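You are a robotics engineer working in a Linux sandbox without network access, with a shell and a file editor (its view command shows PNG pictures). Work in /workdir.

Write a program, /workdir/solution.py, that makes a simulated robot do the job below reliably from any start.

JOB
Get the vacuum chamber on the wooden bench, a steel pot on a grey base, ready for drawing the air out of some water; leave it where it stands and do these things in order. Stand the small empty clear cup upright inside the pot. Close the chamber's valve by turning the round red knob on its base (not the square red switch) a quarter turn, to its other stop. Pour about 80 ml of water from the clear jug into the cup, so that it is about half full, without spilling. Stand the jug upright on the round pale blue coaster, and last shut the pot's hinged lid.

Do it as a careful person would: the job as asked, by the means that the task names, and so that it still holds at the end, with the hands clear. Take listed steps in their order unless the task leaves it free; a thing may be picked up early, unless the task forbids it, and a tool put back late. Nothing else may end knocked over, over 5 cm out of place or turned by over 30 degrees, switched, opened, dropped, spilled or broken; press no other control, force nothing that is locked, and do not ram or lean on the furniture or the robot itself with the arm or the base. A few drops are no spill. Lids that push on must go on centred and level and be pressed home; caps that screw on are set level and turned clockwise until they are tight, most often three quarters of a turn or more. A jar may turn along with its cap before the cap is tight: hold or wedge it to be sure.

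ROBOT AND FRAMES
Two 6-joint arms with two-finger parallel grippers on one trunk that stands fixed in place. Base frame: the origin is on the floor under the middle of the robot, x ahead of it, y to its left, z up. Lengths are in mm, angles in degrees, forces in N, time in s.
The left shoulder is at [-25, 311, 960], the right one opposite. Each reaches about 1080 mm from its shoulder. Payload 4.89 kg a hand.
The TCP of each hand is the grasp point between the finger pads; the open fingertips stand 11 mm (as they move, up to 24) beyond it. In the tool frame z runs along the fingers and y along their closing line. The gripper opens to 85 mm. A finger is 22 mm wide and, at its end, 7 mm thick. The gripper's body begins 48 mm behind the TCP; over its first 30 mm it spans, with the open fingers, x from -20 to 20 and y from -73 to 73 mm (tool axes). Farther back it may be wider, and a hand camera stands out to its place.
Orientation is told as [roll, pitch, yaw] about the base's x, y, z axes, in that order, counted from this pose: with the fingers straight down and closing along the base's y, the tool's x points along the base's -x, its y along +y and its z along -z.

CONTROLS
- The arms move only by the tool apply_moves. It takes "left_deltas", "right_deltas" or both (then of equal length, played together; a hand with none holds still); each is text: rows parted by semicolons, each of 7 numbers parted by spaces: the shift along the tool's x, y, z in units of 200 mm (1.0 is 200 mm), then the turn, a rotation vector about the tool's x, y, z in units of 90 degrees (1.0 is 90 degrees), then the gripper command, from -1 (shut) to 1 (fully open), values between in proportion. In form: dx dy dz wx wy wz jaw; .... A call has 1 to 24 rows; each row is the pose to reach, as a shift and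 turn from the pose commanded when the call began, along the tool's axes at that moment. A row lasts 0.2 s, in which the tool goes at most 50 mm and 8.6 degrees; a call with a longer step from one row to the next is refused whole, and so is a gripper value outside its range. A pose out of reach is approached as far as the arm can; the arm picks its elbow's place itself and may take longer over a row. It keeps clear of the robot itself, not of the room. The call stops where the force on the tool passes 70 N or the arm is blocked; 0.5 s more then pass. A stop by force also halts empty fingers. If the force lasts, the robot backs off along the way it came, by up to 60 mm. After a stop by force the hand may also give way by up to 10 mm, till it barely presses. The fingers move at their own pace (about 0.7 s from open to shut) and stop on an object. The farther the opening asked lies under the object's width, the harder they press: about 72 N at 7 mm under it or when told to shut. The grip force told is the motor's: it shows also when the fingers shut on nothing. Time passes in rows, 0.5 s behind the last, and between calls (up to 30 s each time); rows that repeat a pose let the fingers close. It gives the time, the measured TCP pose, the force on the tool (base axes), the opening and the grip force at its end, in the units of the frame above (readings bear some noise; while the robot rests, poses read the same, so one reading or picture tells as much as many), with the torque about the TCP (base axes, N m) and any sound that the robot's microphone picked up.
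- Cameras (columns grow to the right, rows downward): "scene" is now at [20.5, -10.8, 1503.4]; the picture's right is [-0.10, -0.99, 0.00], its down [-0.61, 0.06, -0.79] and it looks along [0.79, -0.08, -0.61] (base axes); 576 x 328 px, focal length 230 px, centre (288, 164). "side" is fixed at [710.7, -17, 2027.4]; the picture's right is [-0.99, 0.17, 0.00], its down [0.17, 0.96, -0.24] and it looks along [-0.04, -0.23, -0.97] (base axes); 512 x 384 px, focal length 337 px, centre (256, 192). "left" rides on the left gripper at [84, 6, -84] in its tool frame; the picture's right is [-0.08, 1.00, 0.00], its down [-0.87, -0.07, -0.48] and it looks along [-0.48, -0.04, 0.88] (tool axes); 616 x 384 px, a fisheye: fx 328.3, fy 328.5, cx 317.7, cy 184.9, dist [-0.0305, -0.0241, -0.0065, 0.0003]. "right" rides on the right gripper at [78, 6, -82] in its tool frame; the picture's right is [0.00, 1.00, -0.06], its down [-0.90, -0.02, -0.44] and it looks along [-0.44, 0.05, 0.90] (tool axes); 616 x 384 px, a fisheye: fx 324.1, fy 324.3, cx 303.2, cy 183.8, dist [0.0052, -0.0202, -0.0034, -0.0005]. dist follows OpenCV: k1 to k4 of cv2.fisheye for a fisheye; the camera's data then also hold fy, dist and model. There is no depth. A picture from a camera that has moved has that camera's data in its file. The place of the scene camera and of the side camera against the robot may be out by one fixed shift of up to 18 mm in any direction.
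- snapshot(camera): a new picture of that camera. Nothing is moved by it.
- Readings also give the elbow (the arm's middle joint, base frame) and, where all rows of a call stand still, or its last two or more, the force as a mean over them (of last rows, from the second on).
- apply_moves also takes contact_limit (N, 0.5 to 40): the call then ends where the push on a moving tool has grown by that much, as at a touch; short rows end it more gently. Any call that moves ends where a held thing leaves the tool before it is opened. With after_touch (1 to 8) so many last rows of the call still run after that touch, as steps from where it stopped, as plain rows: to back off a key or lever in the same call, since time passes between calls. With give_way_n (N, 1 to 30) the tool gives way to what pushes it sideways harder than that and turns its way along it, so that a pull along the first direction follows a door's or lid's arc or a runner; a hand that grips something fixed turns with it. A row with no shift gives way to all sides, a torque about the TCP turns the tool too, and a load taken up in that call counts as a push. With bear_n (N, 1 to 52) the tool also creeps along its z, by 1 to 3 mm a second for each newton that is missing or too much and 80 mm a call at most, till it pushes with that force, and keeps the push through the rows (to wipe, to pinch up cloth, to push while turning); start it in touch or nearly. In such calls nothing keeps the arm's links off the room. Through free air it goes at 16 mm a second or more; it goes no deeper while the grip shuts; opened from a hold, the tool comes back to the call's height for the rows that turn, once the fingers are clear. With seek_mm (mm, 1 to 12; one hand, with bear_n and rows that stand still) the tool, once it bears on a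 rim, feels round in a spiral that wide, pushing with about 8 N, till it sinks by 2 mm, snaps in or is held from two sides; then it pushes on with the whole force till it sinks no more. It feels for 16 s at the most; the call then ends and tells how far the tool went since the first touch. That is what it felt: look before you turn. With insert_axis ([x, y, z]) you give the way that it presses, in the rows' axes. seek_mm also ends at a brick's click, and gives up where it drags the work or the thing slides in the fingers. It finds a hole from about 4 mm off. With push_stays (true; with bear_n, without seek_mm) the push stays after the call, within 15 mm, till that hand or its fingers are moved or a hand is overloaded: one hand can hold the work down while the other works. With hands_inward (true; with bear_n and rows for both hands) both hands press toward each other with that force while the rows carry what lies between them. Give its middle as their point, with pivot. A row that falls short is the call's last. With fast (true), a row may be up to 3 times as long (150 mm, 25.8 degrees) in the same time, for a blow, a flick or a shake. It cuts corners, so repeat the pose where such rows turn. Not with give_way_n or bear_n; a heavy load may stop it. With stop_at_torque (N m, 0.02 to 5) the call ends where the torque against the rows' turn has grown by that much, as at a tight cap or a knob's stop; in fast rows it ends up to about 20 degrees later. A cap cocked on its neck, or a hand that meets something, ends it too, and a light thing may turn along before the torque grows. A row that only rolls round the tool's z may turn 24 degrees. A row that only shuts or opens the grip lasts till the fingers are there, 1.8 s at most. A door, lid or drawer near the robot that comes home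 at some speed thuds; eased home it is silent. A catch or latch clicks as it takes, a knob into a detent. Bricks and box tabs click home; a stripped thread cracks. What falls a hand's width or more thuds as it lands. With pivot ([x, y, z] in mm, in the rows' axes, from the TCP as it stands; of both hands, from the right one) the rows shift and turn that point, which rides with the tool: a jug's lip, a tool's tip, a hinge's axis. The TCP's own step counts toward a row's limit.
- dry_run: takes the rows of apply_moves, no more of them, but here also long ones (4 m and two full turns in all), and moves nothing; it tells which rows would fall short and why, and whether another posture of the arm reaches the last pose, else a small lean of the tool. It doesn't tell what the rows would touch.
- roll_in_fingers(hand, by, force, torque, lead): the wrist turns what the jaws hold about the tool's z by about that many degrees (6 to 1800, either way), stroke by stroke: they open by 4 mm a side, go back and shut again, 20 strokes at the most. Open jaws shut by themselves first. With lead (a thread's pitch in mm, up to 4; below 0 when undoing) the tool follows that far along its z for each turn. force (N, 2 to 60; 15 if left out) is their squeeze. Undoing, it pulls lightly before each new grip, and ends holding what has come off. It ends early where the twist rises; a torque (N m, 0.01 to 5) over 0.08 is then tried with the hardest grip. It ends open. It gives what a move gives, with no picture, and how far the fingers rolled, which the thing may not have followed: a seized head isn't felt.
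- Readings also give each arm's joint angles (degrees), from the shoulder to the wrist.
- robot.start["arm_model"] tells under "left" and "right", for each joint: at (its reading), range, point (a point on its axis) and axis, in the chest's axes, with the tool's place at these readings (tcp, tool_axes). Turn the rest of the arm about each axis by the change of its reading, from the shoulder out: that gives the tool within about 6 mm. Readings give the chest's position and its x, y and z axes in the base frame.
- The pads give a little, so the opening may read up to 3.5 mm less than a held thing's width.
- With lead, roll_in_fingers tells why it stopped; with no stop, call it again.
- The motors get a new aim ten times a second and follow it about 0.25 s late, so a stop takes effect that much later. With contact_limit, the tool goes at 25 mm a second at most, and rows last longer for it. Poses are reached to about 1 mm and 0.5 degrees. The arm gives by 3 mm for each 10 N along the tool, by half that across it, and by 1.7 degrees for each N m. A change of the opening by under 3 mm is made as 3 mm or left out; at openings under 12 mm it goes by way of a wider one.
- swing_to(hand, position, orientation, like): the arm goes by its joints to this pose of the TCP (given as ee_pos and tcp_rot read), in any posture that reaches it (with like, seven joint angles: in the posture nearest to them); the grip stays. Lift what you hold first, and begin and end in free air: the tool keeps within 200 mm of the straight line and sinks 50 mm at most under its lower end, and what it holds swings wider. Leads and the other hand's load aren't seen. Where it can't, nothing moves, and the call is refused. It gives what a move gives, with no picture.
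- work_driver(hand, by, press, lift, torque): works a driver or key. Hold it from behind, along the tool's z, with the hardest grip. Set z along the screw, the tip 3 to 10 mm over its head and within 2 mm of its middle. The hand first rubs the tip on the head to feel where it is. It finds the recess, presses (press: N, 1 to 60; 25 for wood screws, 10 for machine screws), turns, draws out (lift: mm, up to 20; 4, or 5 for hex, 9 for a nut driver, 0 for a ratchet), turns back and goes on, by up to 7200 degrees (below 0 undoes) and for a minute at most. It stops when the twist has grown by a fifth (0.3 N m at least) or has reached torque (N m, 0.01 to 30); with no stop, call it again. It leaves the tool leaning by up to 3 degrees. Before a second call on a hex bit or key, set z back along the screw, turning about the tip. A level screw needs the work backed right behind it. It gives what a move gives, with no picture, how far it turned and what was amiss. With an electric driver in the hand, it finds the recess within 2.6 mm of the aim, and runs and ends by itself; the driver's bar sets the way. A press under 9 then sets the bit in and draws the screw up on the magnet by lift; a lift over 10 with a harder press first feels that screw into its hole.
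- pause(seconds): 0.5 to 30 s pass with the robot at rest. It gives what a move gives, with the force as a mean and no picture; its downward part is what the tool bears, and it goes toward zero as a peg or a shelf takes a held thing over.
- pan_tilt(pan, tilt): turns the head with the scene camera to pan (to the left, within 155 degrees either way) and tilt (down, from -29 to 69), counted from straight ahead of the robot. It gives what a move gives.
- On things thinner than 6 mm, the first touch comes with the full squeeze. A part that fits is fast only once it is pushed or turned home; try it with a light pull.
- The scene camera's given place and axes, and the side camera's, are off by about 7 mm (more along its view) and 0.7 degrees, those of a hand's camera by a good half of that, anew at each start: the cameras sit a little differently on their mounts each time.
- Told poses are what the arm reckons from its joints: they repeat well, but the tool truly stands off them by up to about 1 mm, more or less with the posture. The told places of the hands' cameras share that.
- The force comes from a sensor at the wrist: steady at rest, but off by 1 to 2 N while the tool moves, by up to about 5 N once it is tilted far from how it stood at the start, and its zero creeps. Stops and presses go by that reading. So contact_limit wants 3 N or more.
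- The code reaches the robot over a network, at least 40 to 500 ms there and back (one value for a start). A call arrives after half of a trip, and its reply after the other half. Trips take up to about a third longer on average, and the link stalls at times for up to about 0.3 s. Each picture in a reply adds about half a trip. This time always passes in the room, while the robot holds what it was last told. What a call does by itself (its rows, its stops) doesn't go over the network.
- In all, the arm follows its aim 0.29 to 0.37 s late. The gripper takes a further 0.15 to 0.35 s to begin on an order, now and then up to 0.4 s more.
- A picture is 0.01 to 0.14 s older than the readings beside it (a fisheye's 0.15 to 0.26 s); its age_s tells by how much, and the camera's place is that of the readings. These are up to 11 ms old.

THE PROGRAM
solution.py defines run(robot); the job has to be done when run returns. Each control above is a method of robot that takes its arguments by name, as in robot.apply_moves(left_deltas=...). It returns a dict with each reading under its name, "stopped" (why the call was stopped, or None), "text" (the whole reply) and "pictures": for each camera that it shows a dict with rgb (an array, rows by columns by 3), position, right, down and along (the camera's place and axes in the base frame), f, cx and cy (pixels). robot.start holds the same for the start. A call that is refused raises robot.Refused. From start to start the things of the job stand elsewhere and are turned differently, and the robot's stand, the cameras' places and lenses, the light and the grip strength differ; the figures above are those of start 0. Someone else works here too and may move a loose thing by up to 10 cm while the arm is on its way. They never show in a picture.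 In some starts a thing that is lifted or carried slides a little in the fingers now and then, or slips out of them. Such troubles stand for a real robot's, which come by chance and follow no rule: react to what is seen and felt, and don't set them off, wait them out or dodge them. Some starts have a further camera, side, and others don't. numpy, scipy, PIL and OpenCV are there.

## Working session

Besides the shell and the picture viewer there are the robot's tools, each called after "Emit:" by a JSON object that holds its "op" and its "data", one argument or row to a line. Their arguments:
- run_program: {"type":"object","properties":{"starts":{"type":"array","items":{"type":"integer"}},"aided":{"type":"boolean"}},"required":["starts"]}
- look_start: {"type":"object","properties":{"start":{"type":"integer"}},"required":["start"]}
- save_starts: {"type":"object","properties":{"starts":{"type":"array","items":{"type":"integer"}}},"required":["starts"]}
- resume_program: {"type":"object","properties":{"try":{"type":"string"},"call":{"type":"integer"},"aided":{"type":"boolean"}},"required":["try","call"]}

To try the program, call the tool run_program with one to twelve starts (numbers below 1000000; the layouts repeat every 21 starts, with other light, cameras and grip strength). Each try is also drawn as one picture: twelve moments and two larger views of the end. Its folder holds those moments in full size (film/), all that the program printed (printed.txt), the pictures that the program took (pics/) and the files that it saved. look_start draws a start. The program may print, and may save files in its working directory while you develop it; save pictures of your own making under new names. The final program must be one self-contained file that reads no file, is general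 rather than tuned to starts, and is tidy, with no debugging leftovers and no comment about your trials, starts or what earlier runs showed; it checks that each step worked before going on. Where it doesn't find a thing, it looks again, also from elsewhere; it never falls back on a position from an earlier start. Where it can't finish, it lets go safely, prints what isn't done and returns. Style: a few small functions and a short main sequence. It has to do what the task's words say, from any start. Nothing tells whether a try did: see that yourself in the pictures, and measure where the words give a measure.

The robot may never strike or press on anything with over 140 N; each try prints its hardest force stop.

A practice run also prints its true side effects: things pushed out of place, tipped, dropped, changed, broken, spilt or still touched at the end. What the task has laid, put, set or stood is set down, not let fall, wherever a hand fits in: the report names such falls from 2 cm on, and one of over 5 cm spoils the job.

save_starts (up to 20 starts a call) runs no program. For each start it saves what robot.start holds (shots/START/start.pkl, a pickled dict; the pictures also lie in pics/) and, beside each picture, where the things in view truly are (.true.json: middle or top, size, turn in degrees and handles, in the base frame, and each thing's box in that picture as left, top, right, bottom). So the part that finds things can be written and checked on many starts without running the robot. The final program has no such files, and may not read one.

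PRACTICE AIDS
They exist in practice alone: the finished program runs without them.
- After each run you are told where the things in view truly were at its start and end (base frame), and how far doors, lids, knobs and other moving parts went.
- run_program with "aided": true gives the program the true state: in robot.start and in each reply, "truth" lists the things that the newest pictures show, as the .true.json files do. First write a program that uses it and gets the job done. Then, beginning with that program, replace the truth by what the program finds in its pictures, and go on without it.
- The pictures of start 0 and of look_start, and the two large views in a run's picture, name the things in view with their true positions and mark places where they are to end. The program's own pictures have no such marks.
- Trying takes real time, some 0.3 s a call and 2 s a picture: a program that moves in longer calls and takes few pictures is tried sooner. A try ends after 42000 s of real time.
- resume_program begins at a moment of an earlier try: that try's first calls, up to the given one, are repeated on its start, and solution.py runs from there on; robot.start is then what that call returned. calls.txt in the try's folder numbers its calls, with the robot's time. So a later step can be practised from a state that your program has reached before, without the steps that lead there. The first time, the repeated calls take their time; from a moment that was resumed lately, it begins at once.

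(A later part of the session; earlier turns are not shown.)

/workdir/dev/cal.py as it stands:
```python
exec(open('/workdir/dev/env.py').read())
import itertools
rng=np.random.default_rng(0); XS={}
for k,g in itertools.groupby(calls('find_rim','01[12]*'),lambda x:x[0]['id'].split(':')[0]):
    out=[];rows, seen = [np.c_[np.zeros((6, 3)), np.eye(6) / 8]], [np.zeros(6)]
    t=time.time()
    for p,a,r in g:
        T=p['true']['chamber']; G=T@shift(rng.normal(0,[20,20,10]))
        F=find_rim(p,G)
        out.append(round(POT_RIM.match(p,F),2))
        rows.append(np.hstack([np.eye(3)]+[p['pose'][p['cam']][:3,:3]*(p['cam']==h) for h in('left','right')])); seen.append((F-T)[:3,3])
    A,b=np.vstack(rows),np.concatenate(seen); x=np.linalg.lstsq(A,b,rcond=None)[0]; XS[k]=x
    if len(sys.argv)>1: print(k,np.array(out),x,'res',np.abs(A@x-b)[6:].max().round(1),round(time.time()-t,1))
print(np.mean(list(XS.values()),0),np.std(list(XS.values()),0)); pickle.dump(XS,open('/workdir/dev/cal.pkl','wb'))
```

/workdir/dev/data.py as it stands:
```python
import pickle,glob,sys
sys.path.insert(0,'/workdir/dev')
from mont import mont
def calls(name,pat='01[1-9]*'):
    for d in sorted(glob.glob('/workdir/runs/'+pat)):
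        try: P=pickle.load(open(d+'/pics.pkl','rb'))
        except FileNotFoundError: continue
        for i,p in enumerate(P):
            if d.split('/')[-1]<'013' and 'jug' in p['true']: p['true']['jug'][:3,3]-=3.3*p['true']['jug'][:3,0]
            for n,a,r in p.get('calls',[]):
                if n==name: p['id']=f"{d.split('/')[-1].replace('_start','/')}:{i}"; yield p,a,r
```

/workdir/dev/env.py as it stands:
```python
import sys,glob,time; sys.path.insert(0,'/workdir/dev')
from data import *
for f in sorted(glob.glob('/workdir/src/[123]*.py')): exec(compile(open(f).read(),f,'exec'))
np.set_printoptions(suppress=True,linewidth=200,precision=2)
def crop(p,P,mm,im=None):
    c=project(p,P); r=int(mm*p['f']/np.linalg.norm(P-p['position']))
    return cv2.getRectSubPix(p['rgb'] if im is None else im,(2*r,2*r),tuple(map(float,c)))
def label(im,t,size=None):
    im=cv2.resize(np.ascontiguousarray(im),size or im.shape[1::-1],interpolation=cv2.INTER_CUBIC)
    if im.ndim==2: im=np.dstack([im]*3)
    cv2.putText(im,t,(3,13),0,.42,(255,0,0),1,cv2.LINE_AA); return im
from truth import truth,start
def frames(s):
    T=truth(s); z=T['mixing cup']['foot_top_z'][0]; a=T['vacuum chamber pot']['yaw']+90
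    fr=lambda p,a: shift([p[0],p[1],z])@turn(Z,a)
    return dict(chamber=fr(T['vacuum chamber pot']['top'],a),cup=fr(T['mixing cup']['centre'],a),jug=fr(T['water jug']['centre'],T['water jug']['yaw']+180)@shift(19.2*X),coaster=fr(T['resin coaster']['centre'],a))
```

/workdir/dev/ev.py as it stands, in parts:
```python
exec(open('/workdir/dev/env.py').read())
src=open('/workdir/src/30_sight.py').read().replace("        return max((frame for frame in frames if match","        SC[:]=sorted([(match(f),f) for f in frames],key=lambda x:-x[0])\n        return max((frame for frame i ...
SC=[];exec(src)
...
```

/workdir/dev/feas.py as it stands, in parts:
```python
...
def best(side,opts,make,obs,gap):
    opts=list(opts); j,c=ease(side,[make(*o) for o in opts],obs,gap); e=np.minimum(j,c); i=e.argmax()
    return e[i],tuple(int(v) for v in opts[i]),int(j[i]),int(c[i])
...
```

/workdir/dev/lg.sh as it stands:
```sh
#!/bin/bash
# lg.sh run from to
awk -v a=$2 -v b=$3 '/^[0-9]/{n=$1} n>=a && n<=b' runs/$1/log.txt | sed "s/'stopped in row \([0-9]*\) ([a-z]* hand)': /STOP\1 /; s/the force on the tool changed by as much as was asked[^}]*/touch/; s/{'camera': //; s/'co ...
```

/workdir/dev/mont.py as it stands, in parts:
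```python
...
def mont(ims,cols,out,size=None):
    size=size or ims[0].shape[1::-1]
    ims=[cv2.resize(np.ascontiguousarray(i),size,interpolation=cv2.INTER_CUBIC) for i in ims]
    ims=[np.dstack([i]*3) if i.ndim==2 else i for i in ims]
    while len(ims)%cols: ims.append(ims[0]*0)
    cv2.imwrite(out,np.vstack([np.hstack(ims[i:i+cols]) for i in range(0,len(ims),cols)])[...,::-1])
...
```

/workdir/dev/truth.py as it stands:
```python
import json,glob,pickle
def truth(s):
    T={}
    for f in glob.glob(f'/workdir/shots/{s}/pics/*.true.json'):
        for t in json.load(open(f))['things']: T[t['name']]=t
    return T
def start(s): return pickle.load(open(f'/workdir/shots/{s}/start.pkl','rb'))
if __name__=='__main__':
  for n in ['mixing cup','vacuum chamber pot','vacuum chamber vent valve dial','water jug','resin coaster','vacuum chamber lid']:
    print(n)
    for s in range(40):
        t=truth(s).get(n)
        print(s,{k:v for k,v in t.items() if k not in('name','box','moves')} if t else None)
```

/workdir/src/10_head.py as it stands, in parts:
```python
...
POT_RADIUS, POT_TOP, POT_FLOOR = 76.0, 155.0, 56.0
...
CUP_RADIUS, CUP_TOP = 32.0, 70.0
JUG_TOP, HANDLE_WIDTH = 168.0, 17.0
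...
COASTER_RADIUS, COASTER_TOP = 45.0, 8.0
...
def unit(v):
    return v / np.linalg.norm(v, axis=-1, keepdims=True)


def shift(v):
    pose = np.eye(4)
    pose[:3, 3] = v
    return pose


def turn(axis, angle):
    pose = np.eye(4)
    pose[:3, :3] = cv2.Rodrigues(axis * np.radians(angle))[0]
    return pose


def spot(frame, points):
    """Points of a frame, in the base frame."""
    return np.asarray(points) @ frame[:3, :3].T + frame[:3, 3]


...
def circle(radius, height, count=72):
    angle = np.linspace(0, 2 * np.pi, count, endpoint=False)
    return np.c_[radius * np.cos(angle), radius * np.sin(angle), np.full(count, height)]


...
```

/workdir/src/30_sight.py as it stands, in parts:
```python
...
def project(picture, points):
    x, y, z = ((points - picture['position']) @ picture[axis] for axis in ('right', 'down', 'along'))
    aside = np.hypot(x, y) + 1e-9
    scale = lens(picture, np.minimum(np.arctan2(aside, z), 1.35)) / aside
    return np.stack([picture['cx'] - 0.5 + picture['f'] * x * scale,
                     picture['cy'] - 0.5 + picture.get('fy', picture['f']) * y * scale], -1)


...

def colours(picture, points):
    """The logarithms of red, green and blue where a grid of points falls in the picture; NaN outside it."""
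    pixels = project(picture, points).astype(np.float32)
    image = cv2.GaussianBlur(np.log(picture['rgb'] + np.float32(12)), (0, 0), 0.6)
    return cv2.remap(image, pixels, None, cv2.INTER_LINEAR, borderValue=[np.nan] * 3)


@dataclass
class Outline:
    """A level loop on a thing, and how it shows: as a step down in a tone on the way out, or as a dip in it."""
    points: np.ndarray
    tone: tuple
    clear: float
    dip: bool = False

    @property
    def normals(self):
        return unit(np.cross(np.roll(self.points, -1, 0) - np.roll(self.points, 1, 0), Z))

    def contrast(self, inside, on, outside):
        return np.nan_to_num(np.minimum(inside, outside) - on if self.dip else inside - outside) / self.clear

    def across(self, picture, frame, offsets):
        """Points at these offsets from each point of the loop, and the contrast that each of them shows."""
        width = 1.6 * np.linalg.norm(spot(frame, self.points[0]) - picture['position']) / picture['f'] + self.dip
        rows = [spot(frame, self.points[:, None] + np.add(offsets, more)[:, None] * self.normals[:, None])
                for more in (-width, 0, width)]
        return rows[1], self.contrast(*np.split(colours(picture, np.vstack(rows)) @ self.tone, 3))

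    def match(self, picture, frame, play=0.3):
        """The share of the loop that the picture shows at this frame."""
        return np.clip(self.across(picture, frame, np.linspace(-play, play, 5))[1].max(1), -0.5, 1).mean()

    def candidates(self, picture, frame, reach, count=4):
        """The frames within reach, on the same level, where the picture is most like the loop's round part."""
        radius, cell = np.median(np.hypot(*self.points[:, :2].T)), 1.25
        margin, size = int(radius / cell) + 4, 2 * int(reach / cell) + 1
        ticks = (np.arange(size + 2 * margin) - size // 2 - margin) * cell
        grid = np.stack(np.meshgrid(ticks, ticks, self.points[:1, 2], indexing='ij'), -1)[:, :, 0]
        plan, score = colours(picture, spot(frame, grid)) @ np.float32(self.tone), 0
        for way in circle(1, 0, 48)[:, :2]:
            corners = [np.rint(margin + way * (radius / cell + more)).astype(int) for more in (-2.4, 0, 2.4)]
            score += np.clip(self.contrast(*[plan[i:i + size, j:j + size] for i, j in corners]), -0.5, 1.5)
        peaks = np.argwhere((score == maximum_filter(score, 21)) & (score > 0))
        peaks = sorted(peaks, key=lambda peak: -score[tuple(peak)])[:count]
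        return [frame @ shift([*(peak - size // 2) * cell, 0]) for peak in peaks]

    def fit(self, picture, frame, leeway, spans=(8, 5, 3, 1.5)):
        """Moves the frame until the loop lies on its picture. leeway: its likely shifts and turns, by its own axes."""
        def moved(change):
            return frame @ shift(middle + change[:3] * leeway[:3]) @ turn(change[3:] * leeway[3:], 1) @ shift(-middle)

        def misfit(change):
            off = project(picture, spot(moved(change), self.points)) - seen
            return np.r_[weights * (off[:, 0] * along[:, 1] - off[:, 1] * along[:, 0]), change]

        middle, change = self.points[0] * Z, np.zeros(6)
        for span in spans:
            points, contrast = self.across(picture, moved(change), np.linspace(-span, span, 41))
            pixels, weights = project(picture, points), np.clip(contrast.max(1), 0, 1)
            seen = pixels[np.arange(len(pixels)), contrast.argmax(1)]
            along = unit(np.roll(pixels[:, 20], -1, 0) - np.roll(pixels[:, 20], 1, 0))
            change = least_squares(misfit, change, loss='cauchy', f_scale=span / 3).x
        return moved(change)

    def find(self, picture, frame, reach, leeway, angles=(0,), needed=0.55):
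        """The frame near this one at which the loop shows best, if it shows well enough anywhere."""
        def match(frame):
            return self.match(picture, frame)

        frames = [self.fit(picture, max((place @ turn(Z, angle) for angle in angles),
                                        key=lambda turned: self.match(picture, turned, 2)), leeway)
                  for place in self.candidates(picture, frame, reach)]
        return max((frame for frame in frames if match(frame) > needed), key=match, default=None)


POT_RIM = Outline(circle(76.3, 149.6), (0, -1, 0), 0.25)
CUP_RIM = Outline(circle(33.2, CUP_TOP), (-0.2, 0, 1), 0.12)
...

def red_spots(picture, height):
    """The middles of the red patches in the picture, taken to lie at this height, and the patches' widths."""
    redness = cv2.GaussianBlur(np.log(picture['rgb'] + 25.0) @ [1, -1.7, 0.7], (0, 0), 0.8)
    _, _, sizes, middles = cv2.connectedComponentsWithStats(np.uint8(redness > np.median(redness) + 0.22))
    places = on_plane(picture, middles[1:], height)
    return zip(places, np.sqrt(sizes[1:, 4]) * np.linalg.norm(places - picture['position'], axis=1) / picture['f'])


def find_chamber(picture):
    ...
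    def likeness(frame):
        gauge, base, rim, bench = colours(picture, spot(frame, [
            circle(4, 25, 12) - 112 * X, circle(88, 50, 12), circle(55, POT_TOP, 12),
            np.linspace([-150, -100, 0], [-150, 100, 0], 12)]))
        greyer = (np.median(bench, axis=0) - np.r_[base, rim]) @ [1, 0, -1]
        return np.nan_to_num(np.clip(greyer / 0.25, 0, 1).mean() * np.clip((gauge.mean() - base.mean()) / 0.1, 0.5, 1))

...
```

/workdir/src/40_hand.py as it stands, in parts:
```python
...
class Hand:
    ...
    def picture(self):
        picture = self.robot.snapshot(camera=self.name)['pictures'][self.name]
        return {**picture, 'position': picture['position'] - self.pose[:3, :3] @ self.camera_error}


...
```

View /workdir/dev/a.png

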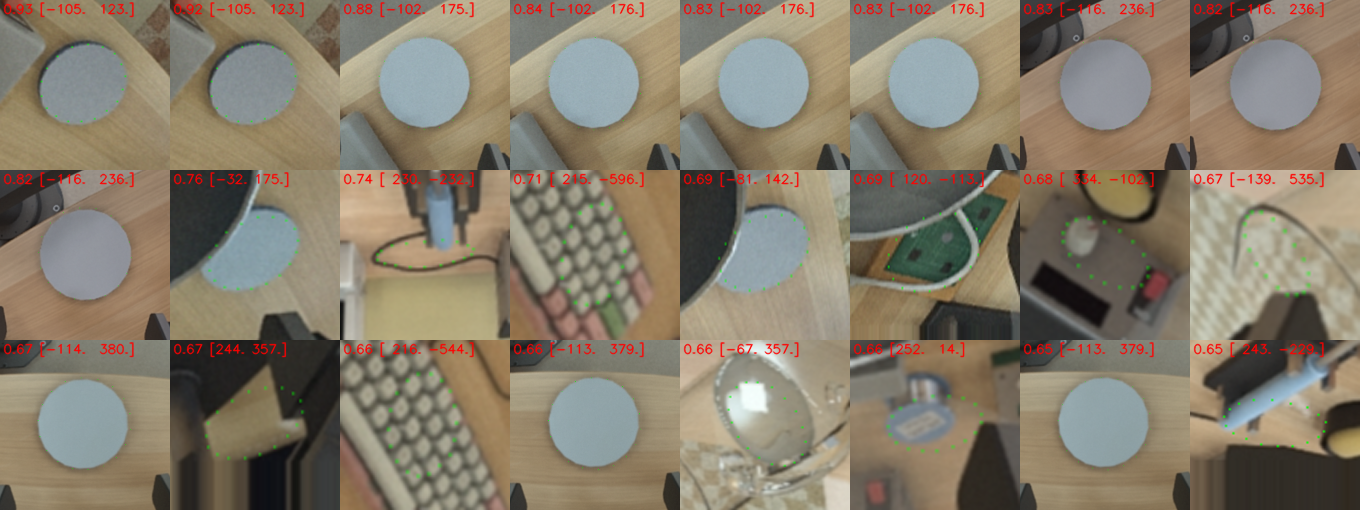

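```bash
cd /workdir && python3 - <<'E'
s=open('src/30_sight.py').read()
a=s.index('@dataclass\nclass Outline'); b=s.index('    def fit(')
s=s[:a]+'''@dataclass
class Outline:
    """A level loop on a thing, and how it shows: at which offsets outward of it (pixels) a tone is high and low."""
    points: np.ndarray
    tone: tuple
    clear: float
    high: tuple
    low: tuple

    def contrast(self, tone_at):
        high, low = ([tone_at(offset) for offset in offsets] for offsets in (self.high, self.low))
        return np.nan_to_num(np.min(high, axis=0) - np.max(low, axis=0)) / self.clear

    def across(self, picture, frame, offsets):
        """Points at these offsets from each point of the loop, and the contrast that each of them shows."""
        def points(more):
            return spot(frame, self.points[:, None] + (offsets + more * pixel)[:, None] * normals[:, None])

        normals = unit(np.cross(np.roll(self.points, -1, 0) - np.roll(self.points, 1, 0), Z))
        pixel = np.linalg.norm(spot(frame, self.points[0] * Z) - picture['position']) / picture['f']
        return points(0), self.contrast(lambda more: colours(picture, points(more)) @ self.tone)

    def match(self, picture, frame, play=0.3):
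        """How well the picture shows each point of the loop at this frame: 1 at best."""
        return np.clip(self.across(picture, frame, np.linspace(-play, play, 5))[1].max(1), -0.3, 1)

    def candidates(self, picture, frame, reach, count=6):
        """The frames within reach, on the same level, where the picture is most like the loop's round part."""
        def tone_at(more):
            i, j = np.rint(margin + way * (radius / cell + more)).astype(int)
            return plan[i:i + size, j:j + size]

        radius = np.median(np.hypot(*self.points[:, :2].T))
        cell = np.linalg.norm(spot(frame, self.points[0] * Z) - picture['position']) / picture['f'] * 1.2
        margin, size = int(radius / cell) + 8, 2 * int(reach / cell) + 1
        ticks = (np.arange(size + 2 * margin) - size // 2 - margin) * cell
        grid = np.stack(np.meshgrid(ticks, ticks, self.points[:1, 2], indexing='ij'), -1)[:, :, 0]
        plan, score = colours(picture, spot(frame, grid)) @ np.float32(self.tone), 0
        for way in circle(1, 0, 48)[:, :2]:
            score += np.clip(self.contrast(tone_at), -0.5, 1.2)
        peaks = np.argwhere((score == maximum_filter(score, 21)) & (score > 0))
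        peaks = sorted(peaks, key=lambda peak: -score[tuple(peak)])[:count]
        return [frame @ shift([*(peak - size // 2) * cell, 0]) for peak in peaks]

'''+s[b:]
s=s.replace("return self.match(picture, frame)\n","return self.match(picture, frame).mean()\n").replace("self.match(picture, turned, 2))","self.match(picture, turned, 2).mean())")
a=s.index('POT_RIM = '); b=s.index('def red_spots')
s=s[:a]+'''SPOUT = 11.2 * np.exp(-(np.fft.fftfreq(72, 1 / 360) / 19.5) ** 2)
POT_RIM = Outline(circle(76.3, 149.6), (0, 1, 0), 0.25, high=(1.6,), low=(-1.6,))
CUP_RIM = Outline(circle(33.2, CUP_TOP), (-0.2, 0, 1), 0.08, high=(-4, -1.6), low=(1.6, 4))
JUG_RIM = Outline(circle(38.9 + SPOUT, JUG_TOP), (0.5, 0.5, 0), 0.15, high=(-3, 3), low=(0,))
COASTER_EDGE = Outline(circle(45.4, COASTER_TOP), (-0.5, 0, 1), 0.2, high=(-4, -1.6), low=(1.6, 4))


'''+s[b:]
s=s.replace('''    pixels = project(picture, points).astype(np.float32)
    image = cv2.GaussianBlur(np.log(picture['rgb'] + np.float32(12)), (0, 0), 0.6)
    return cv2.remap(image, pixels, None, cv2.INTER_LINEAR, borderValue=[np.nan] * 3)''','''    if 'log' not in picture:
        picture['log'] = cv2.GaussianBlur(np.log(picture['rgb'] + np.float32(12)), (0, 0), 0.6)
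    pixels = project(picture, points).astype(np.float32)
    return cv2.remap(picture['log'], pixels, None, cv2.INTER_LINEAR, borderValue=[np.nan] * 3)''')
open('src/30_sight.py','w').write(s)
s=open('dev/cal.py').read().replace("POT_RIM.match(p,F)","POT_RIM.match(p,F).mean()"); open('dev/cal.py','w').write(s)
E
python3 dev/ev.py cup; python3 dev/ev.py coaster;python3 dev/cal.py
```

```text
011/0:11 [250.     0.73   0.51  -0.21   2.31   0.     9.19  -0.25   0.17]
011/0:14 [40.    0.92  0.45  0.34  0.64  0.    9.56  0.33  0.18]
011/14:11 [250.     0.81   0.55   0.23   0.9    0.     4.64   0.26   0.22]
011/14:14 [40.    0.64  0.47 -0.78 -0.22  0.    2.41 -0.78  0.19]
011/4:11 [250.     0.77   0.5    0.72   2.09   0.     2.49   0.61   0.18]
012/22:11 250 MISS [0.49 0.48 0.47 0.44 0.42 0.29 0.  ] [359. -14.]
012/22:14 [250.     0.94   0.52  -0.32   1.93   0.     3.18  -0.25   0.2 ]
012/22:16 [130.     0.97   0.53  -0.9   -0.39   0.     0.53  -0.91   0.26]
012/22:17 [40.    1.    0.48 -0.    0.37  0.   -1.05  0.01  0.15]
012/23:11 [250.     0.8    0.46  -1.28  -0.89   0.     8.44  -1.31   0.17]
012/23:12 [130.     1.     0.5   -0.12  -0.6    0.     0.63  -0.14   0.17]
012/23:14 [40.    1.    0.49 -0.48 -0.17  0.    0.43 -0.48  0.14]
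012/24:11 [250.     0.7    0.52   0.61   1.13   0.     3.82   0.65   0.19]
012/24:14 [40.    0.78  0.48  0.64  0.23  0.    2.97  0.65  0.18]
012/26:11 [250.     0.82   0.46  -1.13  -0.2    0.     5.81  -1.11   0.17]
012/26:14 [40.    0.98  0.5  -0.65 -0.09  0.    0.43 -0.64  0.17]
012/27:11 [250.     0.63   0.5   -2.12  -0.57   0.     6.3   -1.75   0.16]
012/27:14 [40.    0.71  0.47 -0.46 -1.74  0.    1.59 -1.65  0.19]
012/28:11 [250.     0.73   0.47  -0.65   1.3    0.     5.39  -0.58   0.18]
012/28:12 [130.     0.73   0.35  -0.63   0.66   0.     1.15  -0.59   0.18]
012/28:13 [130.     0.92   0.56  -1.07   1.02   0.     1.02  -1.02   0.19]
012/28:14 [40.    1.    0.49 -1.1   1.18  0.   -0.46 -1.04  0.09]
012/29:11 [250.     0.82   0.5   -0.34  -0.16   0.     7.38  -0.35   0.19]
012/29:14 [40.    0.84  0.46 -1.1   0.09  0.    1.43 -1.08  0.16]
012/31:11 [250.     0.78   0.63  -2.02   2.12   0.     6.3   -1.95   0.17]
012/31:12 [130.     0.78   0.33  -0.46   0.63   0.     1.62  -0.44   0.19]
012/31:14 [40.    0.77  0.49 -0.49  0.43  0.    1.74 -0.48  0.12]
012/32:13 [130.     0.9    0.48  -1.15   1.09   0.    -1.18  -0.18   0.17]
012/33:11 [250.     0.68   0.53  -0.4    1.01   0.     6.2    0.4    0.15]
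012/33:13 [130.     0.83   0.48   0.22   0.2    0.     0.61   0.3    0.17]
012/33:14 [40.    1.    0.46 -0.49  0.79  0.    1.11  0.18  0.19]
13 mean [40.    0.87  0.47 -0.36  0.19  0.    1.4  -0.39  0.16] sd [0.   0.12 0.02 0.65 0.67 0.   2.71 0.76 0.03]
28 mean [130.     0.94   0.38  -0.42   0.04   0.     0.46  -0.4    0.18] sd [0.   0.07 0.08 0.7  0.78 0.   0.97 0.78 0.02]
13 mean [250.     0.78   0.51  -0.6    0.94   0.     5.65  -0.42   0.18] sd [0.   0.08 0.05 0.85 1.04 0.   1.9  0.84 0.02]
011/0:9 [250.     0.77   0.34   0.47  -0.39   0.    -0.65   0.48   0.15]
012/22:9 [250.     0.72   0.32  -0.47  -1.86   0.    -1.    -0.53   0.15]
012/23:9 [250.     0.78   0.23  -0.98  -0.41   0.    -0.93  -0.99   0.14]
012/24:9 [250.     1.     0.35   1.62  -3.17   0.    -0.06   1.5    0.16]
012/28:9 [250.     0.77   0.26  -0.74  -2.92   0.    -0.33  -0.89   0.15]
13 mean [130.     0.99   0.2    0.41  -0.21   0.    -0.04   0.38   0.16] sd [0.   0.02 0.08 0.99 0.45 0.   0.85 1.03 0.02]
13 mean [250.     0.91   0.34  -0.39  -1.2    0.    -0.04  -0.52   0.15] sd [0.   0.1  0.06 0.91 0.92 0.   1.03 0.88 0.01]
[-0.01  0.12 -0.11  0.9   0.64 -0.05  0.56 -0.54  1.58] [0.44 0.57 0.67 3.94 2.91 5.02 2.74 2.63 3.68]
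```

```bash
cd /workdir && sleep 3; python3 dev/ev.py jug
```

```text
011/0:7 [250.     1.     0.31   1.23   2.5   -0.5   -0.22   0.68   0.22]
011/0:18 [130.     0.76   0.13  -0.59   0.83  -0.9    0.84  -0.75   0.23]
011/14:20 [250.     0.72   0.2    0.26  -0.63  -0.14   1.52   0.43   0.21]
011/14:21 [130.     0.58   0.17   1.04  -0.41 -80.84   0.07  -0.12   0.2 ]
012/22:7 [250.     0.6    0.35   0.35   1.05  -0.11  -2.87   0.39   0.2 ]
012/22:21 [130.     0.73   0.1   -0.21   0.55  -0.14   0.26  -0.19   0.22]
012/23:18 [130.     0.71   0.11  -1.14  -0.41  -1.7    2.53  -0.68   0.22]
012/24:16 [250.     1.     0.36  -2.6    1.29   0.71  -0.03   2.88   0.2 ]
012/26:18 [130.     0.7    0.07   1.16   0.63   1.16   2.26   0.1    0.25]
012/26:20 [250.     1.     0.45   0.34  -0.59  -1.23  -0.55  -0.3    0.21]
012/28:18 [130.     0.65   0.12   0.08   2.03  -2.51   1.62  -2.01   0.24]
012/29:20 [250.     0.79   0.18   0.16   0.89  -1.21  -0.36  -0.89   0.22]
012/32:16 [250.     0.95   0.24  -1.46  -2.16   1.54  -3.41   2.55   0.23]
63 mean [130.     0.95   0.16   0.09   0.28  -1.67   0.46  -0.16   0.23] sd [ 0.    0.1   0.05  0.69  0.56 10.08  0.89  0.61  0.02]
43 mean [250.     0.96   0.31   0.1   -0.24  -0.32  -0.15   0.27   0.22] sd [0.   0.08 0.09 0.91 1.05 0.7  1.49 1.01 0.02]
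```

```bash
cd /workdir && python3 - <<'E'
s=open('src/30_sight.py').read()
a=s.index('def colours'); b=s.index('SPOUT = ')
s=s[:a]+'''def colours(picture, pixels):
    """The logarithms of red, green and blue at a grid of pixels; NaN outside the picture."""
    if 'log' not in picture:
        picture['log'] = cv2.GaussianBlur(np.log(picture['rgb'] + np.float32(12)), (0, 0), 0.6)
    return cv2.remap(picture['log'], np.float32(pixels), None, cv2.INTER_LINEAR, borderValue=[np.nan] * 3)


@dataclass
class Outline:
    """A level loop on a thing, and how it shows: at which offsets outward of it (pixels) a tone is high and low."""
    points: np.ndarray
    tone: tuple
    clear: float
    high: tuple
    low: tuple

    def contrast(self, tone_at):
        high, low = ([tone_at(offset) for offset in offsets] for offsets in (self.high, self.low))
        return np.nan_to_num(np.min(high, axis=0) - np.max(low, axis=0)) / self.clear

    def across(self, picture, frame, offsets):
        """The loop's pixels, their outward directions, and the contrast at these offsets from each of them."""
        def tone_at(more):
            return colours(picture, pixels[:, None] + (offsets + more)[:, None] * outward[:, None]) @ self.tone

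        pixels = project(picture, spot(frame, self.points))
        outward = unit(np.roll(pixels, -1, 0) - np.roll(pixels, 1, 0))[:, ::-1] * [-1, 1]
        return pixels, outward, self.contrast(tone_at)

    def match(self, picture, frame, play=0.4):
        """How well the picture shows each point of the loop at this frame: 1 at best."""
        return np.clip(self.across(picture, frame, np.linspace(-play, play, 5))[2].max(1), -0.3, 1)

    def candidates(self, picture, frame, reach, count=6):
        """The frames within reach, on the same level, where the picture is most like the loop's round part."""
        def tone_at(more):
            i, j = np.rint(margin + way * (radius / cell + more)).astype(int)
            return plan[i:i + size, j:j + size]

        radius = np.median(np.hypot(*self.points[:, :2].T))
        cell = np.linalg.norm(spot(frame, self.points[0] * Z) - picture['position']) / picture['f'] * 1.2
        margin, size = int(radius / cell) + 8, 2 * int(reach / cell) + 1
        ticks = (np.arange(size + 2 * margin) - size // 2 - margin) * cell
        grid = np.stack(np.meshgrid(ticks, ticks, self.points[:1, 2], indexing='ij'), -1)[:, :, 0]
        plan, score = colours(picture, project(picture, spot(frame, grid))) @ np.float32(self.tone), 0
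        for way in circle(1, 0, 48)[:, :2]:
            score += np.clip(self.contrast(tone_at), -0.5, 1.2)
        peaks = np.argwhere((score == maximum_filter(score, 21)) & (score > 0))
        peaks = sorted(peaks, key=lambda peak: -score[tuple(peak)])[:count]
        return [frame @ shift([*(peak - size // 2) * cell, 0]) for peak in peaks]

    def fit(self, picture, frame, leeway, spans=(10, 6, 4, 2)):
        """Moves the frame until the loop lies on its picture. leeway: its likely shifts and turns, by its own axes."""
        def moved(change):
            return frame @ shift(middle + change[:3] * leeway[:3]) @ turn(change[3:] * leeway[3:], 1) @ shift(-middle)

        def misfit(change):
            off = project(picture, spot(moved(change), self.points)) - pixels
            return np.r_[((off * outward).sum(1) - offsets[contrast.argmax(1)]) * np.clip(contrast.max(1), 0, 1), change]

        middle, change = self.points[0] * Z, np.zeros(6)
        for span in spans:
            offsets = np.linspace(-span, span, 41)
            pixels, outward, contrast = self.across(picture, moved(change), offsets)
            change = least_squares(misfit, change, loss='cauchy', f_scale=span / 4).x
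        return moved(change)

    def find(self, picture, frame, reach, leeway, angles=(0,), needed=0.55):
        """The frame near this one at which the loop shows best, if it shows well enough anywhere."""
        def match(frame):
            return self.match(picture, frame).mean()

        frames = [self.fit(picture, max((place @ turn(Z, angle) for angle in angles),
                                        key=lambda turned: self.match(picture, turned, 2).mean()), leeway)
                  for place in self.candidates(picture, frame, reach)]
        return max((frame for frame in frames if match(frame) > needed), key=match, default=None)


'''+s[b:]
s=s.replace('''colours(picture, spot(frame, [
            circle(4, 25, 12) - 112 * X, circle(88, 50, 12), circle(55, POT_TOP, 12),
            np.linspace([-150, -100, 0], [-150, 100, 0], 12)]))''','''colours(picture, project(picture, spot(frame, [
            circle(4, 25, 12) - 112 * X, circle(88, 50, 12), circle(55, POT_TOP, 12),
            np.linspace([-150, -100, 0], [-150, 100, 0], 12)])))''')
s=s.replace("(-0.2, 0, 1), 0.08, high=(-4, -1.6), low=(1.6, 4))","(-0.2, 0, 1), 0.12, high=(-1.6,), low=(1.6, 3.5))")
open('src/30_sight.py','w').write(s)
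E
python3 dev/ev.py cup | tail -3; python3 dev/ev.py coaster | tail -2;python3 dev/cal.py; python3 dev/ev.py jug
python3 - <<'E'
exec(open('dev/env.py').read())
L={p['id']:p for p,a,r in calls('find_jug')}
mont([L[k]['rgb'] for k in ('011/14:21','012/28:18','012/22:7')],3,'dev/a.png')
E
```

```text
13 mean [40.    0.9   0.45 -0.21  0.16  0.   -0.68 -0.23  0.15] sd [0.   0.09 0.02 0.79 0.69 0.   1.53 0.92 0.03]
28 mean [130.     0.93   0.4   -0.17  -0.02   0.    -0.54  -0.17   0.17] sd [0.   0.06 0.07 0.68 0.78 0.   0.94 0.77 0.02]
13 mean [250.     0.87   0.56  -0.38   0.87   0.     1.64  -0.21   0.18] sd [0.   0.1  0.07 0.96 1.04 0.   1.86 0.97 0.02]
13 mean [130.     0.99   0.21   0.41  -0.2    0.     0.08   0.39   0.15] sd [0.   0.02 0.07 0.97 0.45 0.   0.9  1.01 0.02]
13 mean [250.     0.91   0.37  -0.41  -1.22   0.     0.02  -0.53   0.16] sd [0.   0.1  0.07 0.9  0.92 0.   1.09 0.86 0.01]
[-0.02  0.15 -0.02  0.89  0.63  0.    0.56 -0.53  1.57] [0.42 0.56 0.69 3.97 2.87 5.07 2.77 2.64 3.63]
011/0:7 [250.     1.     0.37   1.21   2.56  -0.58  -0.06   0.65   0.18]
011/0:18 [130.     0.76   0.09  -0.61   0.8   -0.66   1.03  -0.76   0.23]
011/14:20 [250.     0.72   0.21   0.26  -0.63  -0.18   1.12   0.43   0.2 ]
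011/14:21 [130.     0.67   0.16   0.95  -0.39 -12.93   1.01  -0.1    0.17]
012/22:7 [250.     0.58   0.4    0.33   1.05   0.44  -4.08   0.37   0.18]
012/22:21 [130.     0.7    0.12  -0.26   0.66 -31.79   0.14  -0.24   0.21]
012/24:7 [250.     0.96   0.43  -0.41  -2.52  -0.27  -0.97  -0.47   0.19]
012/24:16 [250.     1.     0.38  -2.59   1.28   0.76   0.24   2.87   0.17]
012/26:18 [130.     0.72   0.19   1.01   0.68   1.28   2.32  -0.02   0.2 ]
012/28:18 [130.     0.79   0.13   0.07   2.12  -1.23   1.83  -2.11   0.2 ]
012/29:20 [250.     0.79   0.19   0.15   0.86  -1.2   -0.41  -0.86   0.18]
012/31:7 [250.     0.98   0.46   0.29   0.09   0.36   1.62   0.03   0.2 ]
012/32:16 [250.     0.96   0.27  -1.38  -2.11   1.6   -3.46   2.46   0.18]
012/33:18 [130.     0.97   0.12  -0.51   0.96  -2.22   1.32  -1.04   0.22]
63 mean [130.     0.95   0.17   0.1    0.28  -0.98   0.51  -0.17   0.19] sd [0.   0.08 0.05 0.68 0.56 4.29 0.95 0.61 0.02]
43 mean [250.     0.96   0.33   0.1   -0.22  -0.26  -0.11   0.27   0.19] sd [0.   0.08 0.09 0.91 1.06 0.68 1.55 1.   0.02]
```

View /workdir/dev/a.png

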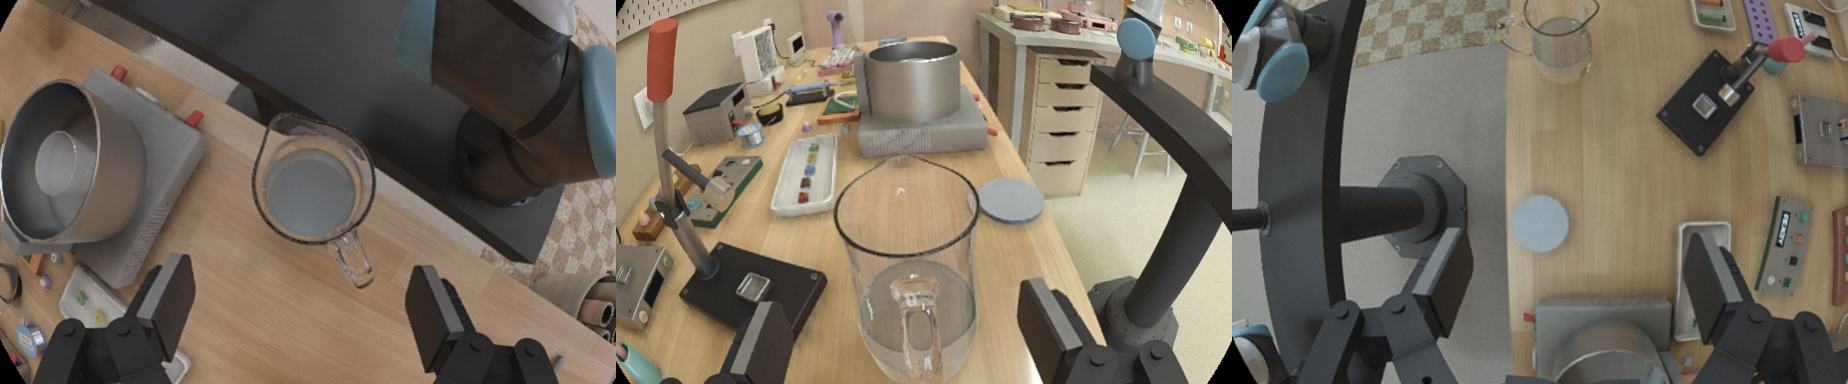

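```bash
cd /workdir && sed -i 's/out=.\{2\};ref=None;last={}/out="";ref=None;last={};Fprev=[0,0,0]/' dev/slip.py && python3 dev/slip.py '011*' '012*' | cut -c1-330; grep -n "pour_water>take>set_gap" runs/012_start{33,29}/log.txt | cut -c1-80
```

```text
011_start0  | cup r lean 0 roll 0 gap 65.1/42.2: | jug r lean 60 roll 0 gap 16.3/71.4: W=8.4 #80(4)[0, 0, 5]t39g16.1
011_start14  | cup r lean 0 roll 180 gap 64.9/24.2: | jug l lean 45 roll 180 gap 17.7/30.0: W=8.8 #76(1)[-3, 0, 0]t19g16.8 #80(3)[-3, 1, 3]t47g16.1 #83(5)[-11, 0, 2]t8g16.1 #84(6)[-2, 0, 2]t0g16.1
011_start4  | cup r lean 0 roll 0 gap 65.3/48.1: | jug l lean 30 roll 0 gap 17.2/83.2: W=7.4
012_start22  | cup r lean 0 roll 0 gap 60.5/0.0: #39(1)[-106, -96, 251]t0g85.2 #41(2)[-60, -35, 117]t0g85.2 #43(3)[-44, -41, 109]t0g85.2 #45(4)[-43, -41, 50]t0g85.2 #46(5)[-44, -42, 0]t0g85.2 | cup r lean 0 roll 180 gap 64.3/29.6: | jug r lean 60 roll 180 gap 16.3/60.9: W=9.1
012_start23  | jug l lean 45 roll 0 gap 16.5/77.4: W=5.9 #83(4)[-1, -1, 5]t32g16.1
012_start24  | jug l lean 15 roll 180 gap 21.6/35.8: W=9.0 #79(3)[8, 1, -2]t40g21.2 #84(5)[0, 1, 1]t21g20.8
012_start26  | jug r lean 45 roll 0 gap 15.9/22.8: W=7.6 #85(5)[4, 1, -1]t4g15.9
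012_start27  | cup l lean 12 roll 0 gap 64.0/35.6: | jug l lean 45 roll 180 gap 16.3/78.2: W=9.3
012_start28  | jug l lean 75 roll 180 gap 16.5/67.7: W=8.0
012_start29  | jug l lean 14 roll 0 gap 21.6/78.9: W=7.9 #77(2)[-6, 1, -1]t39g20.9 #84(4)[3, 0, 1]t24g20.0 #85(5)[7, 0, 2]t9g17.2 | jug r lean 15 roll 180 gap 21.6/78.9: W=7.8
012_start31  | jug l lean 15 roll 0 gap 21.6/43.1: W=8.7 #82(4)[-8, 0, -1]t40g21.1 #87(6)[-6, 0, 0]t24g20.3 #88(7)[4, 0, 2]t5g20.0
012_start32  | cup r lean 32 roll 0 gap 65.1/52.8: | jug l lean 15 roll 180 gap 17.1/82.9: W=8.4 #76(1)[-12, 0, 2]t11g17.1 | jug l lean 75 roll 0 gap 16.8/81.7: W=8.1 | jug l lean 75 roll 0 gap 16.4/82.1: W=8.2 | jug l lean 75 roll 0 gap 16.4/82.6: W=7.8 #118(2)[4, 0, -2]t2g17.1 | jug l lean 75 roll 0 gap 16.4/82.7: W=8.5
012_start33  | jug l lean 60 roll 180 gap 16.5/67.9: W=-3.5 #78(1)[-44, 3, 15]t45g16.8 #79(2)[-19, 0, 33]t57g16.8 #86(4)[-17, 0, 34]t50g16.8 #87(5)[-5, 0, 38]t1g16.8 | jug l lean 15 roll 0 gap 17.1/68.4: W=-2.2 #101(1)[-2, -1, 21]t0g17.6
runs/012_start33/log.txt:96:77 t=182.9 (3s) pour_water>take>set_gap l  [416.2, 4
runs/012_start29/log.txt:94:75 t=167.2 (4s) pour_water>take>set_gap l  [418.3, 4
```

```bash
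cd /workdir && dev/lg.sh 012_start33 74 104 230 | grep -v "travel\|find_\|picture"; echo; dev/lg.sh 012_start29 73 87 230 | grep -v "travel\|find_\|picture"; echo; dev/lg.sh 012_start32 73 79 230 | grep -v "travel\|find_\|picture"; echo; dev/lg.sh 011_start14 74 86 230 | grep -v "travel\|find_\|picture"
```

```text
75 t=178.2 pour_water>take l  [385,504,942] [-0,60,135] F[-2,2,2] gap 45.1/0.0  
76 t=181.0 pour_water>take l {cl6} [416,473,917] [-0,60,135] F[-2,1,2] gap 45.1/0.0  
77 t=182.9 pour_water>take>set_gap l  [416,474,918] [-0,60,134] F[-3,3,2] gap 16.5/67.9   jug=([448,443,875],135,0)
78 t=187.7 pour_water>carry l  [586,343,987] [0,49,133] F[-2,0,2] gap 16.8/61.5   jug=([596,327,893],130,45)
79 t=192.4 pour_water>carry l  [741,245,1079] [-0,14,132] F[-4,3,-0] gap 16.8/69.0   jug=([735,254,981],134,57)
    water_in_cup 80.0 0.0s
83 t=200.8 pour_water l  [741,245,1079] [-0,15,133] F[-5,7,6] gap 16.8/68.7   jug=([735,255,980],135,58)
86 t=210.6 pour_water>put_jug>carry l  [609,318,1065] [0,19,133] F[-0,0,-7] gap 16.8/68.7   jug=([610,317,966],132,50)
87 t=214.1 pour_water>put_jug>carry l  [589,321,948] [-0,61,132] F[-3,4,23] gap 16.8/68.2   jug=([642,266,884],133,1) coaster=([635,272,795],-159,0)
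88 t=215.4 pour_water>put_jug>set_down l {cl5} [590,321,949] [-0,60,132] F[-0,0,2] gap 16.8/68.9 {STOP3 'touch}  jug=([643,265,883],133,0)
89 t=217.3 pour_water>put_jug>set_down>set_gap l  [591,321,949] [-0,60,132] F[-1,1,1] gap 45.6/0.1  
90 t=219.4 pour_water>put_jug l  [539,374,982] [0,59,133] F[-1,1,1] gap 45.6/0.1  
98 t=236.0 stand_jug>take l  [611,299,985] [0,-15,-46] F[-0,0,0] gap 45.1/0.1  
99 t=239.0 stand_jug>take l {cl6} [620,289,937] [0,-15,-46] F[-0,0,0] gap 45.1/0.1  
100 t=240.9 stand_jug>take>set_gap l  [619,290,936] [-0,-15,-46] F[-1,1,0] gap 17.1/68.4   jug=([647,262,884],133,2)
101 t=243.0 stand_jug>put_jug>carry l  [597,314,955] [0,-15,-47] F[0,-0,2] gap 17.6/69.2   jug=([629,280,883],133,0) coaster=([643,265,795],-160,0)
102 t=244.4 stand_jug>put_jug>set_down l {cl5} [597,314,955] [0,-15,-46] F[-0,-0,-2] gap 17.6/68.5 {STOP3 'touch} 
103 t=245.9 stand_jug>put_jug>set_down>set_gap l  [597,314,954] [0,-14,-47] F[-0,0,0] gap 44.8/0.1   jug=([629,281,883],133,0)
104 t=248.0 stand_jug>put_jug l  [581,330,1034] [0,-14,-46] F[-0,0,0] gap 44.8/0.1  

73 t=162.2 pour_water>take l  [420,417,982] [0,-14,-96] F[0,0,0] gap 45.1/0.1  
74 t=165.1 pour_water>take l {cl6} [418,404,932] [0,-14,-96] F[0,0,-0] gap 45.1/0.1  
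75 t=167.2 pour_water>take>set_gap l  [418,405,933] [0,-14,-96] F[0,-0,-0] gap 21.6/78.9   jug=([413,369,879],83,0)
76 t=171.1 pour_water>carry l  [362,279,1032] [-0,6,-69] F[0,0,-9] gap 21.6/78.7   jug=([366,266,969],110,21)
77 t=175.0 pour_water>carry l  [389,112,1079] [0,30,-68] F[-0,3,-6] gap 20.9/79.0   jug=([388,118,1013],111,39)
    water_in_cup 80.0 0.0s
81 t=183.9 pour_water l  [390,112,1079] [0,30,-68] F[-0,2,-6] gap 20.9/78.4  
84 t=195.8 pour_water>put_jug>carry l  [359,282,1025] [-0,5,-69] F[-0,1,-8] gap 20.0/78.8   jug=([363,270,961],111,24)
85 t=199.6 pour_water>put_jug>carry l  [348,257,955] [0,-15,-113] F[-0,-0,-8] gap 17.2/78.1   jug=([335,229,898],66,9)
86 t=201.1 pour_water>put_jug>set_down l {cl5} [348,257,952] [0,-15,-113] F[0,-0,-5] gap 17.2/78.5 {STOP5 'touch}  jug=([335,228,895],66,8)
87 t=202.6 pour_water>put_jug>set_down>set_gap l  [348,257,952] [0,-15,-113] F[0,-0,-0] gap 45.5/0.1   jug=([326,213,887],70,0) coaster=([324,204,799],-116,0)

73 t=169.4 pour_water>take l  [524,448,990] [-0,14,44] F[-0,0,-0] gap 45.1/0.1  
74 t=172.2 pour_water>take l {cl6} [515,439,942] [-0,14,44] F[-0,0,-0] gap 45.1/0.1  
75 t=173.7 pour_water>take>set_gap l  [516,440,942] [0,15,44] F[1,1,-0] gap 17.1/82.9   jug=([487,412,889],44,0)
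76 t=177.5 pour_water>put_jug>carry l  [528,386,969] [-0,14,-13] F[-0,0,-8] gap 17.1/82.7   jug=([500,393,912],-14,11)
77 t=181.2 pour_water>put_jug>carry l  [488,345,956] [-0,15,-76] F[0,0,-8] gap 17.1/83.1   jug=([482,374,899],-76,10)
78 t=182.6 pour_water>put_jug>set_down l {cl5} [488,345,955] [-0,15,-76] F[0,-0,-5] gap 17.1/82.7 {STOP4 'touch}  jug=([482,374,898],-76,10)
79 t=184.0 pour_water>put_jug>set_down>set_gap l  [488,345,955] [-0,15,-75] F[0,-2,-0] gap 45.1/0.5   jug=([476,372,889],-88,0)

74 t=174.2 pour_water>take l {cl6} [383,463,925] [-0,44,92] F[-1,-0,0] gap 44.9/0.2  
75 t=176.5 pour_water>take>set_gap l  [383,463,925] [-0,44,92] F[-1,-0,0] gap 17.7/30.0   jug=([385,419,879],93,0)
76 t=180.9 pour_water>carry l  [333,285,1014] [0,27,92] F[-1,-0,-8] gap 16.8/31.9   jug=([334,259,956],92,19)
77 t=185.2 pour_water>carry l  [369,115,1078] [0,0,92] F[-0,0,-8] gap 16.1/33.4   jug=([368,119,1012],91,46)
    water_in_cup 80.0 0.0s
80 t=190.5 pour_water l  [368,116,1079] [-0,-0,92] F[-0,0,-8] gap 16.1/32.9   jug=([367,121,1013],92,47)
82 t=198.6 pour_water>put_jug>carry l  [336,274,1042] [-0,16,91] F[-1,-0,-8] gap 16.1/33.4   jug=([335,258,977],91,30)
83 t=202.2 pour_water>put_jug>carry l  [285,289,949] [-0,46,61] F[0,0,1] gap 16.1/32.5   jug=([267,255,895],62,8)
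84 t=205.2 pour_water>put_jug>set_down l {cl5} [285,289,935] [-0,46,61] F[-0,0,-4] gap 16.1/33.0 {STOP11 'touch}  jug=([264,249,888],62,0) coaster=([256,233,800],-178,0)
85 t=206.8 pour_water>put_jug>set_down>set_gap l  [285,288,935] [0,45,62] F[0,0,-0] gap 44.9/0.1   jug=([264,249,887],62,0) coaster=([256,233,799],-178,0)
86 t=209.0 pour_water>put_jug l  [313,342,1008] [0,44,62] F[0,-0,-0] gap 44.9/0.1  
```

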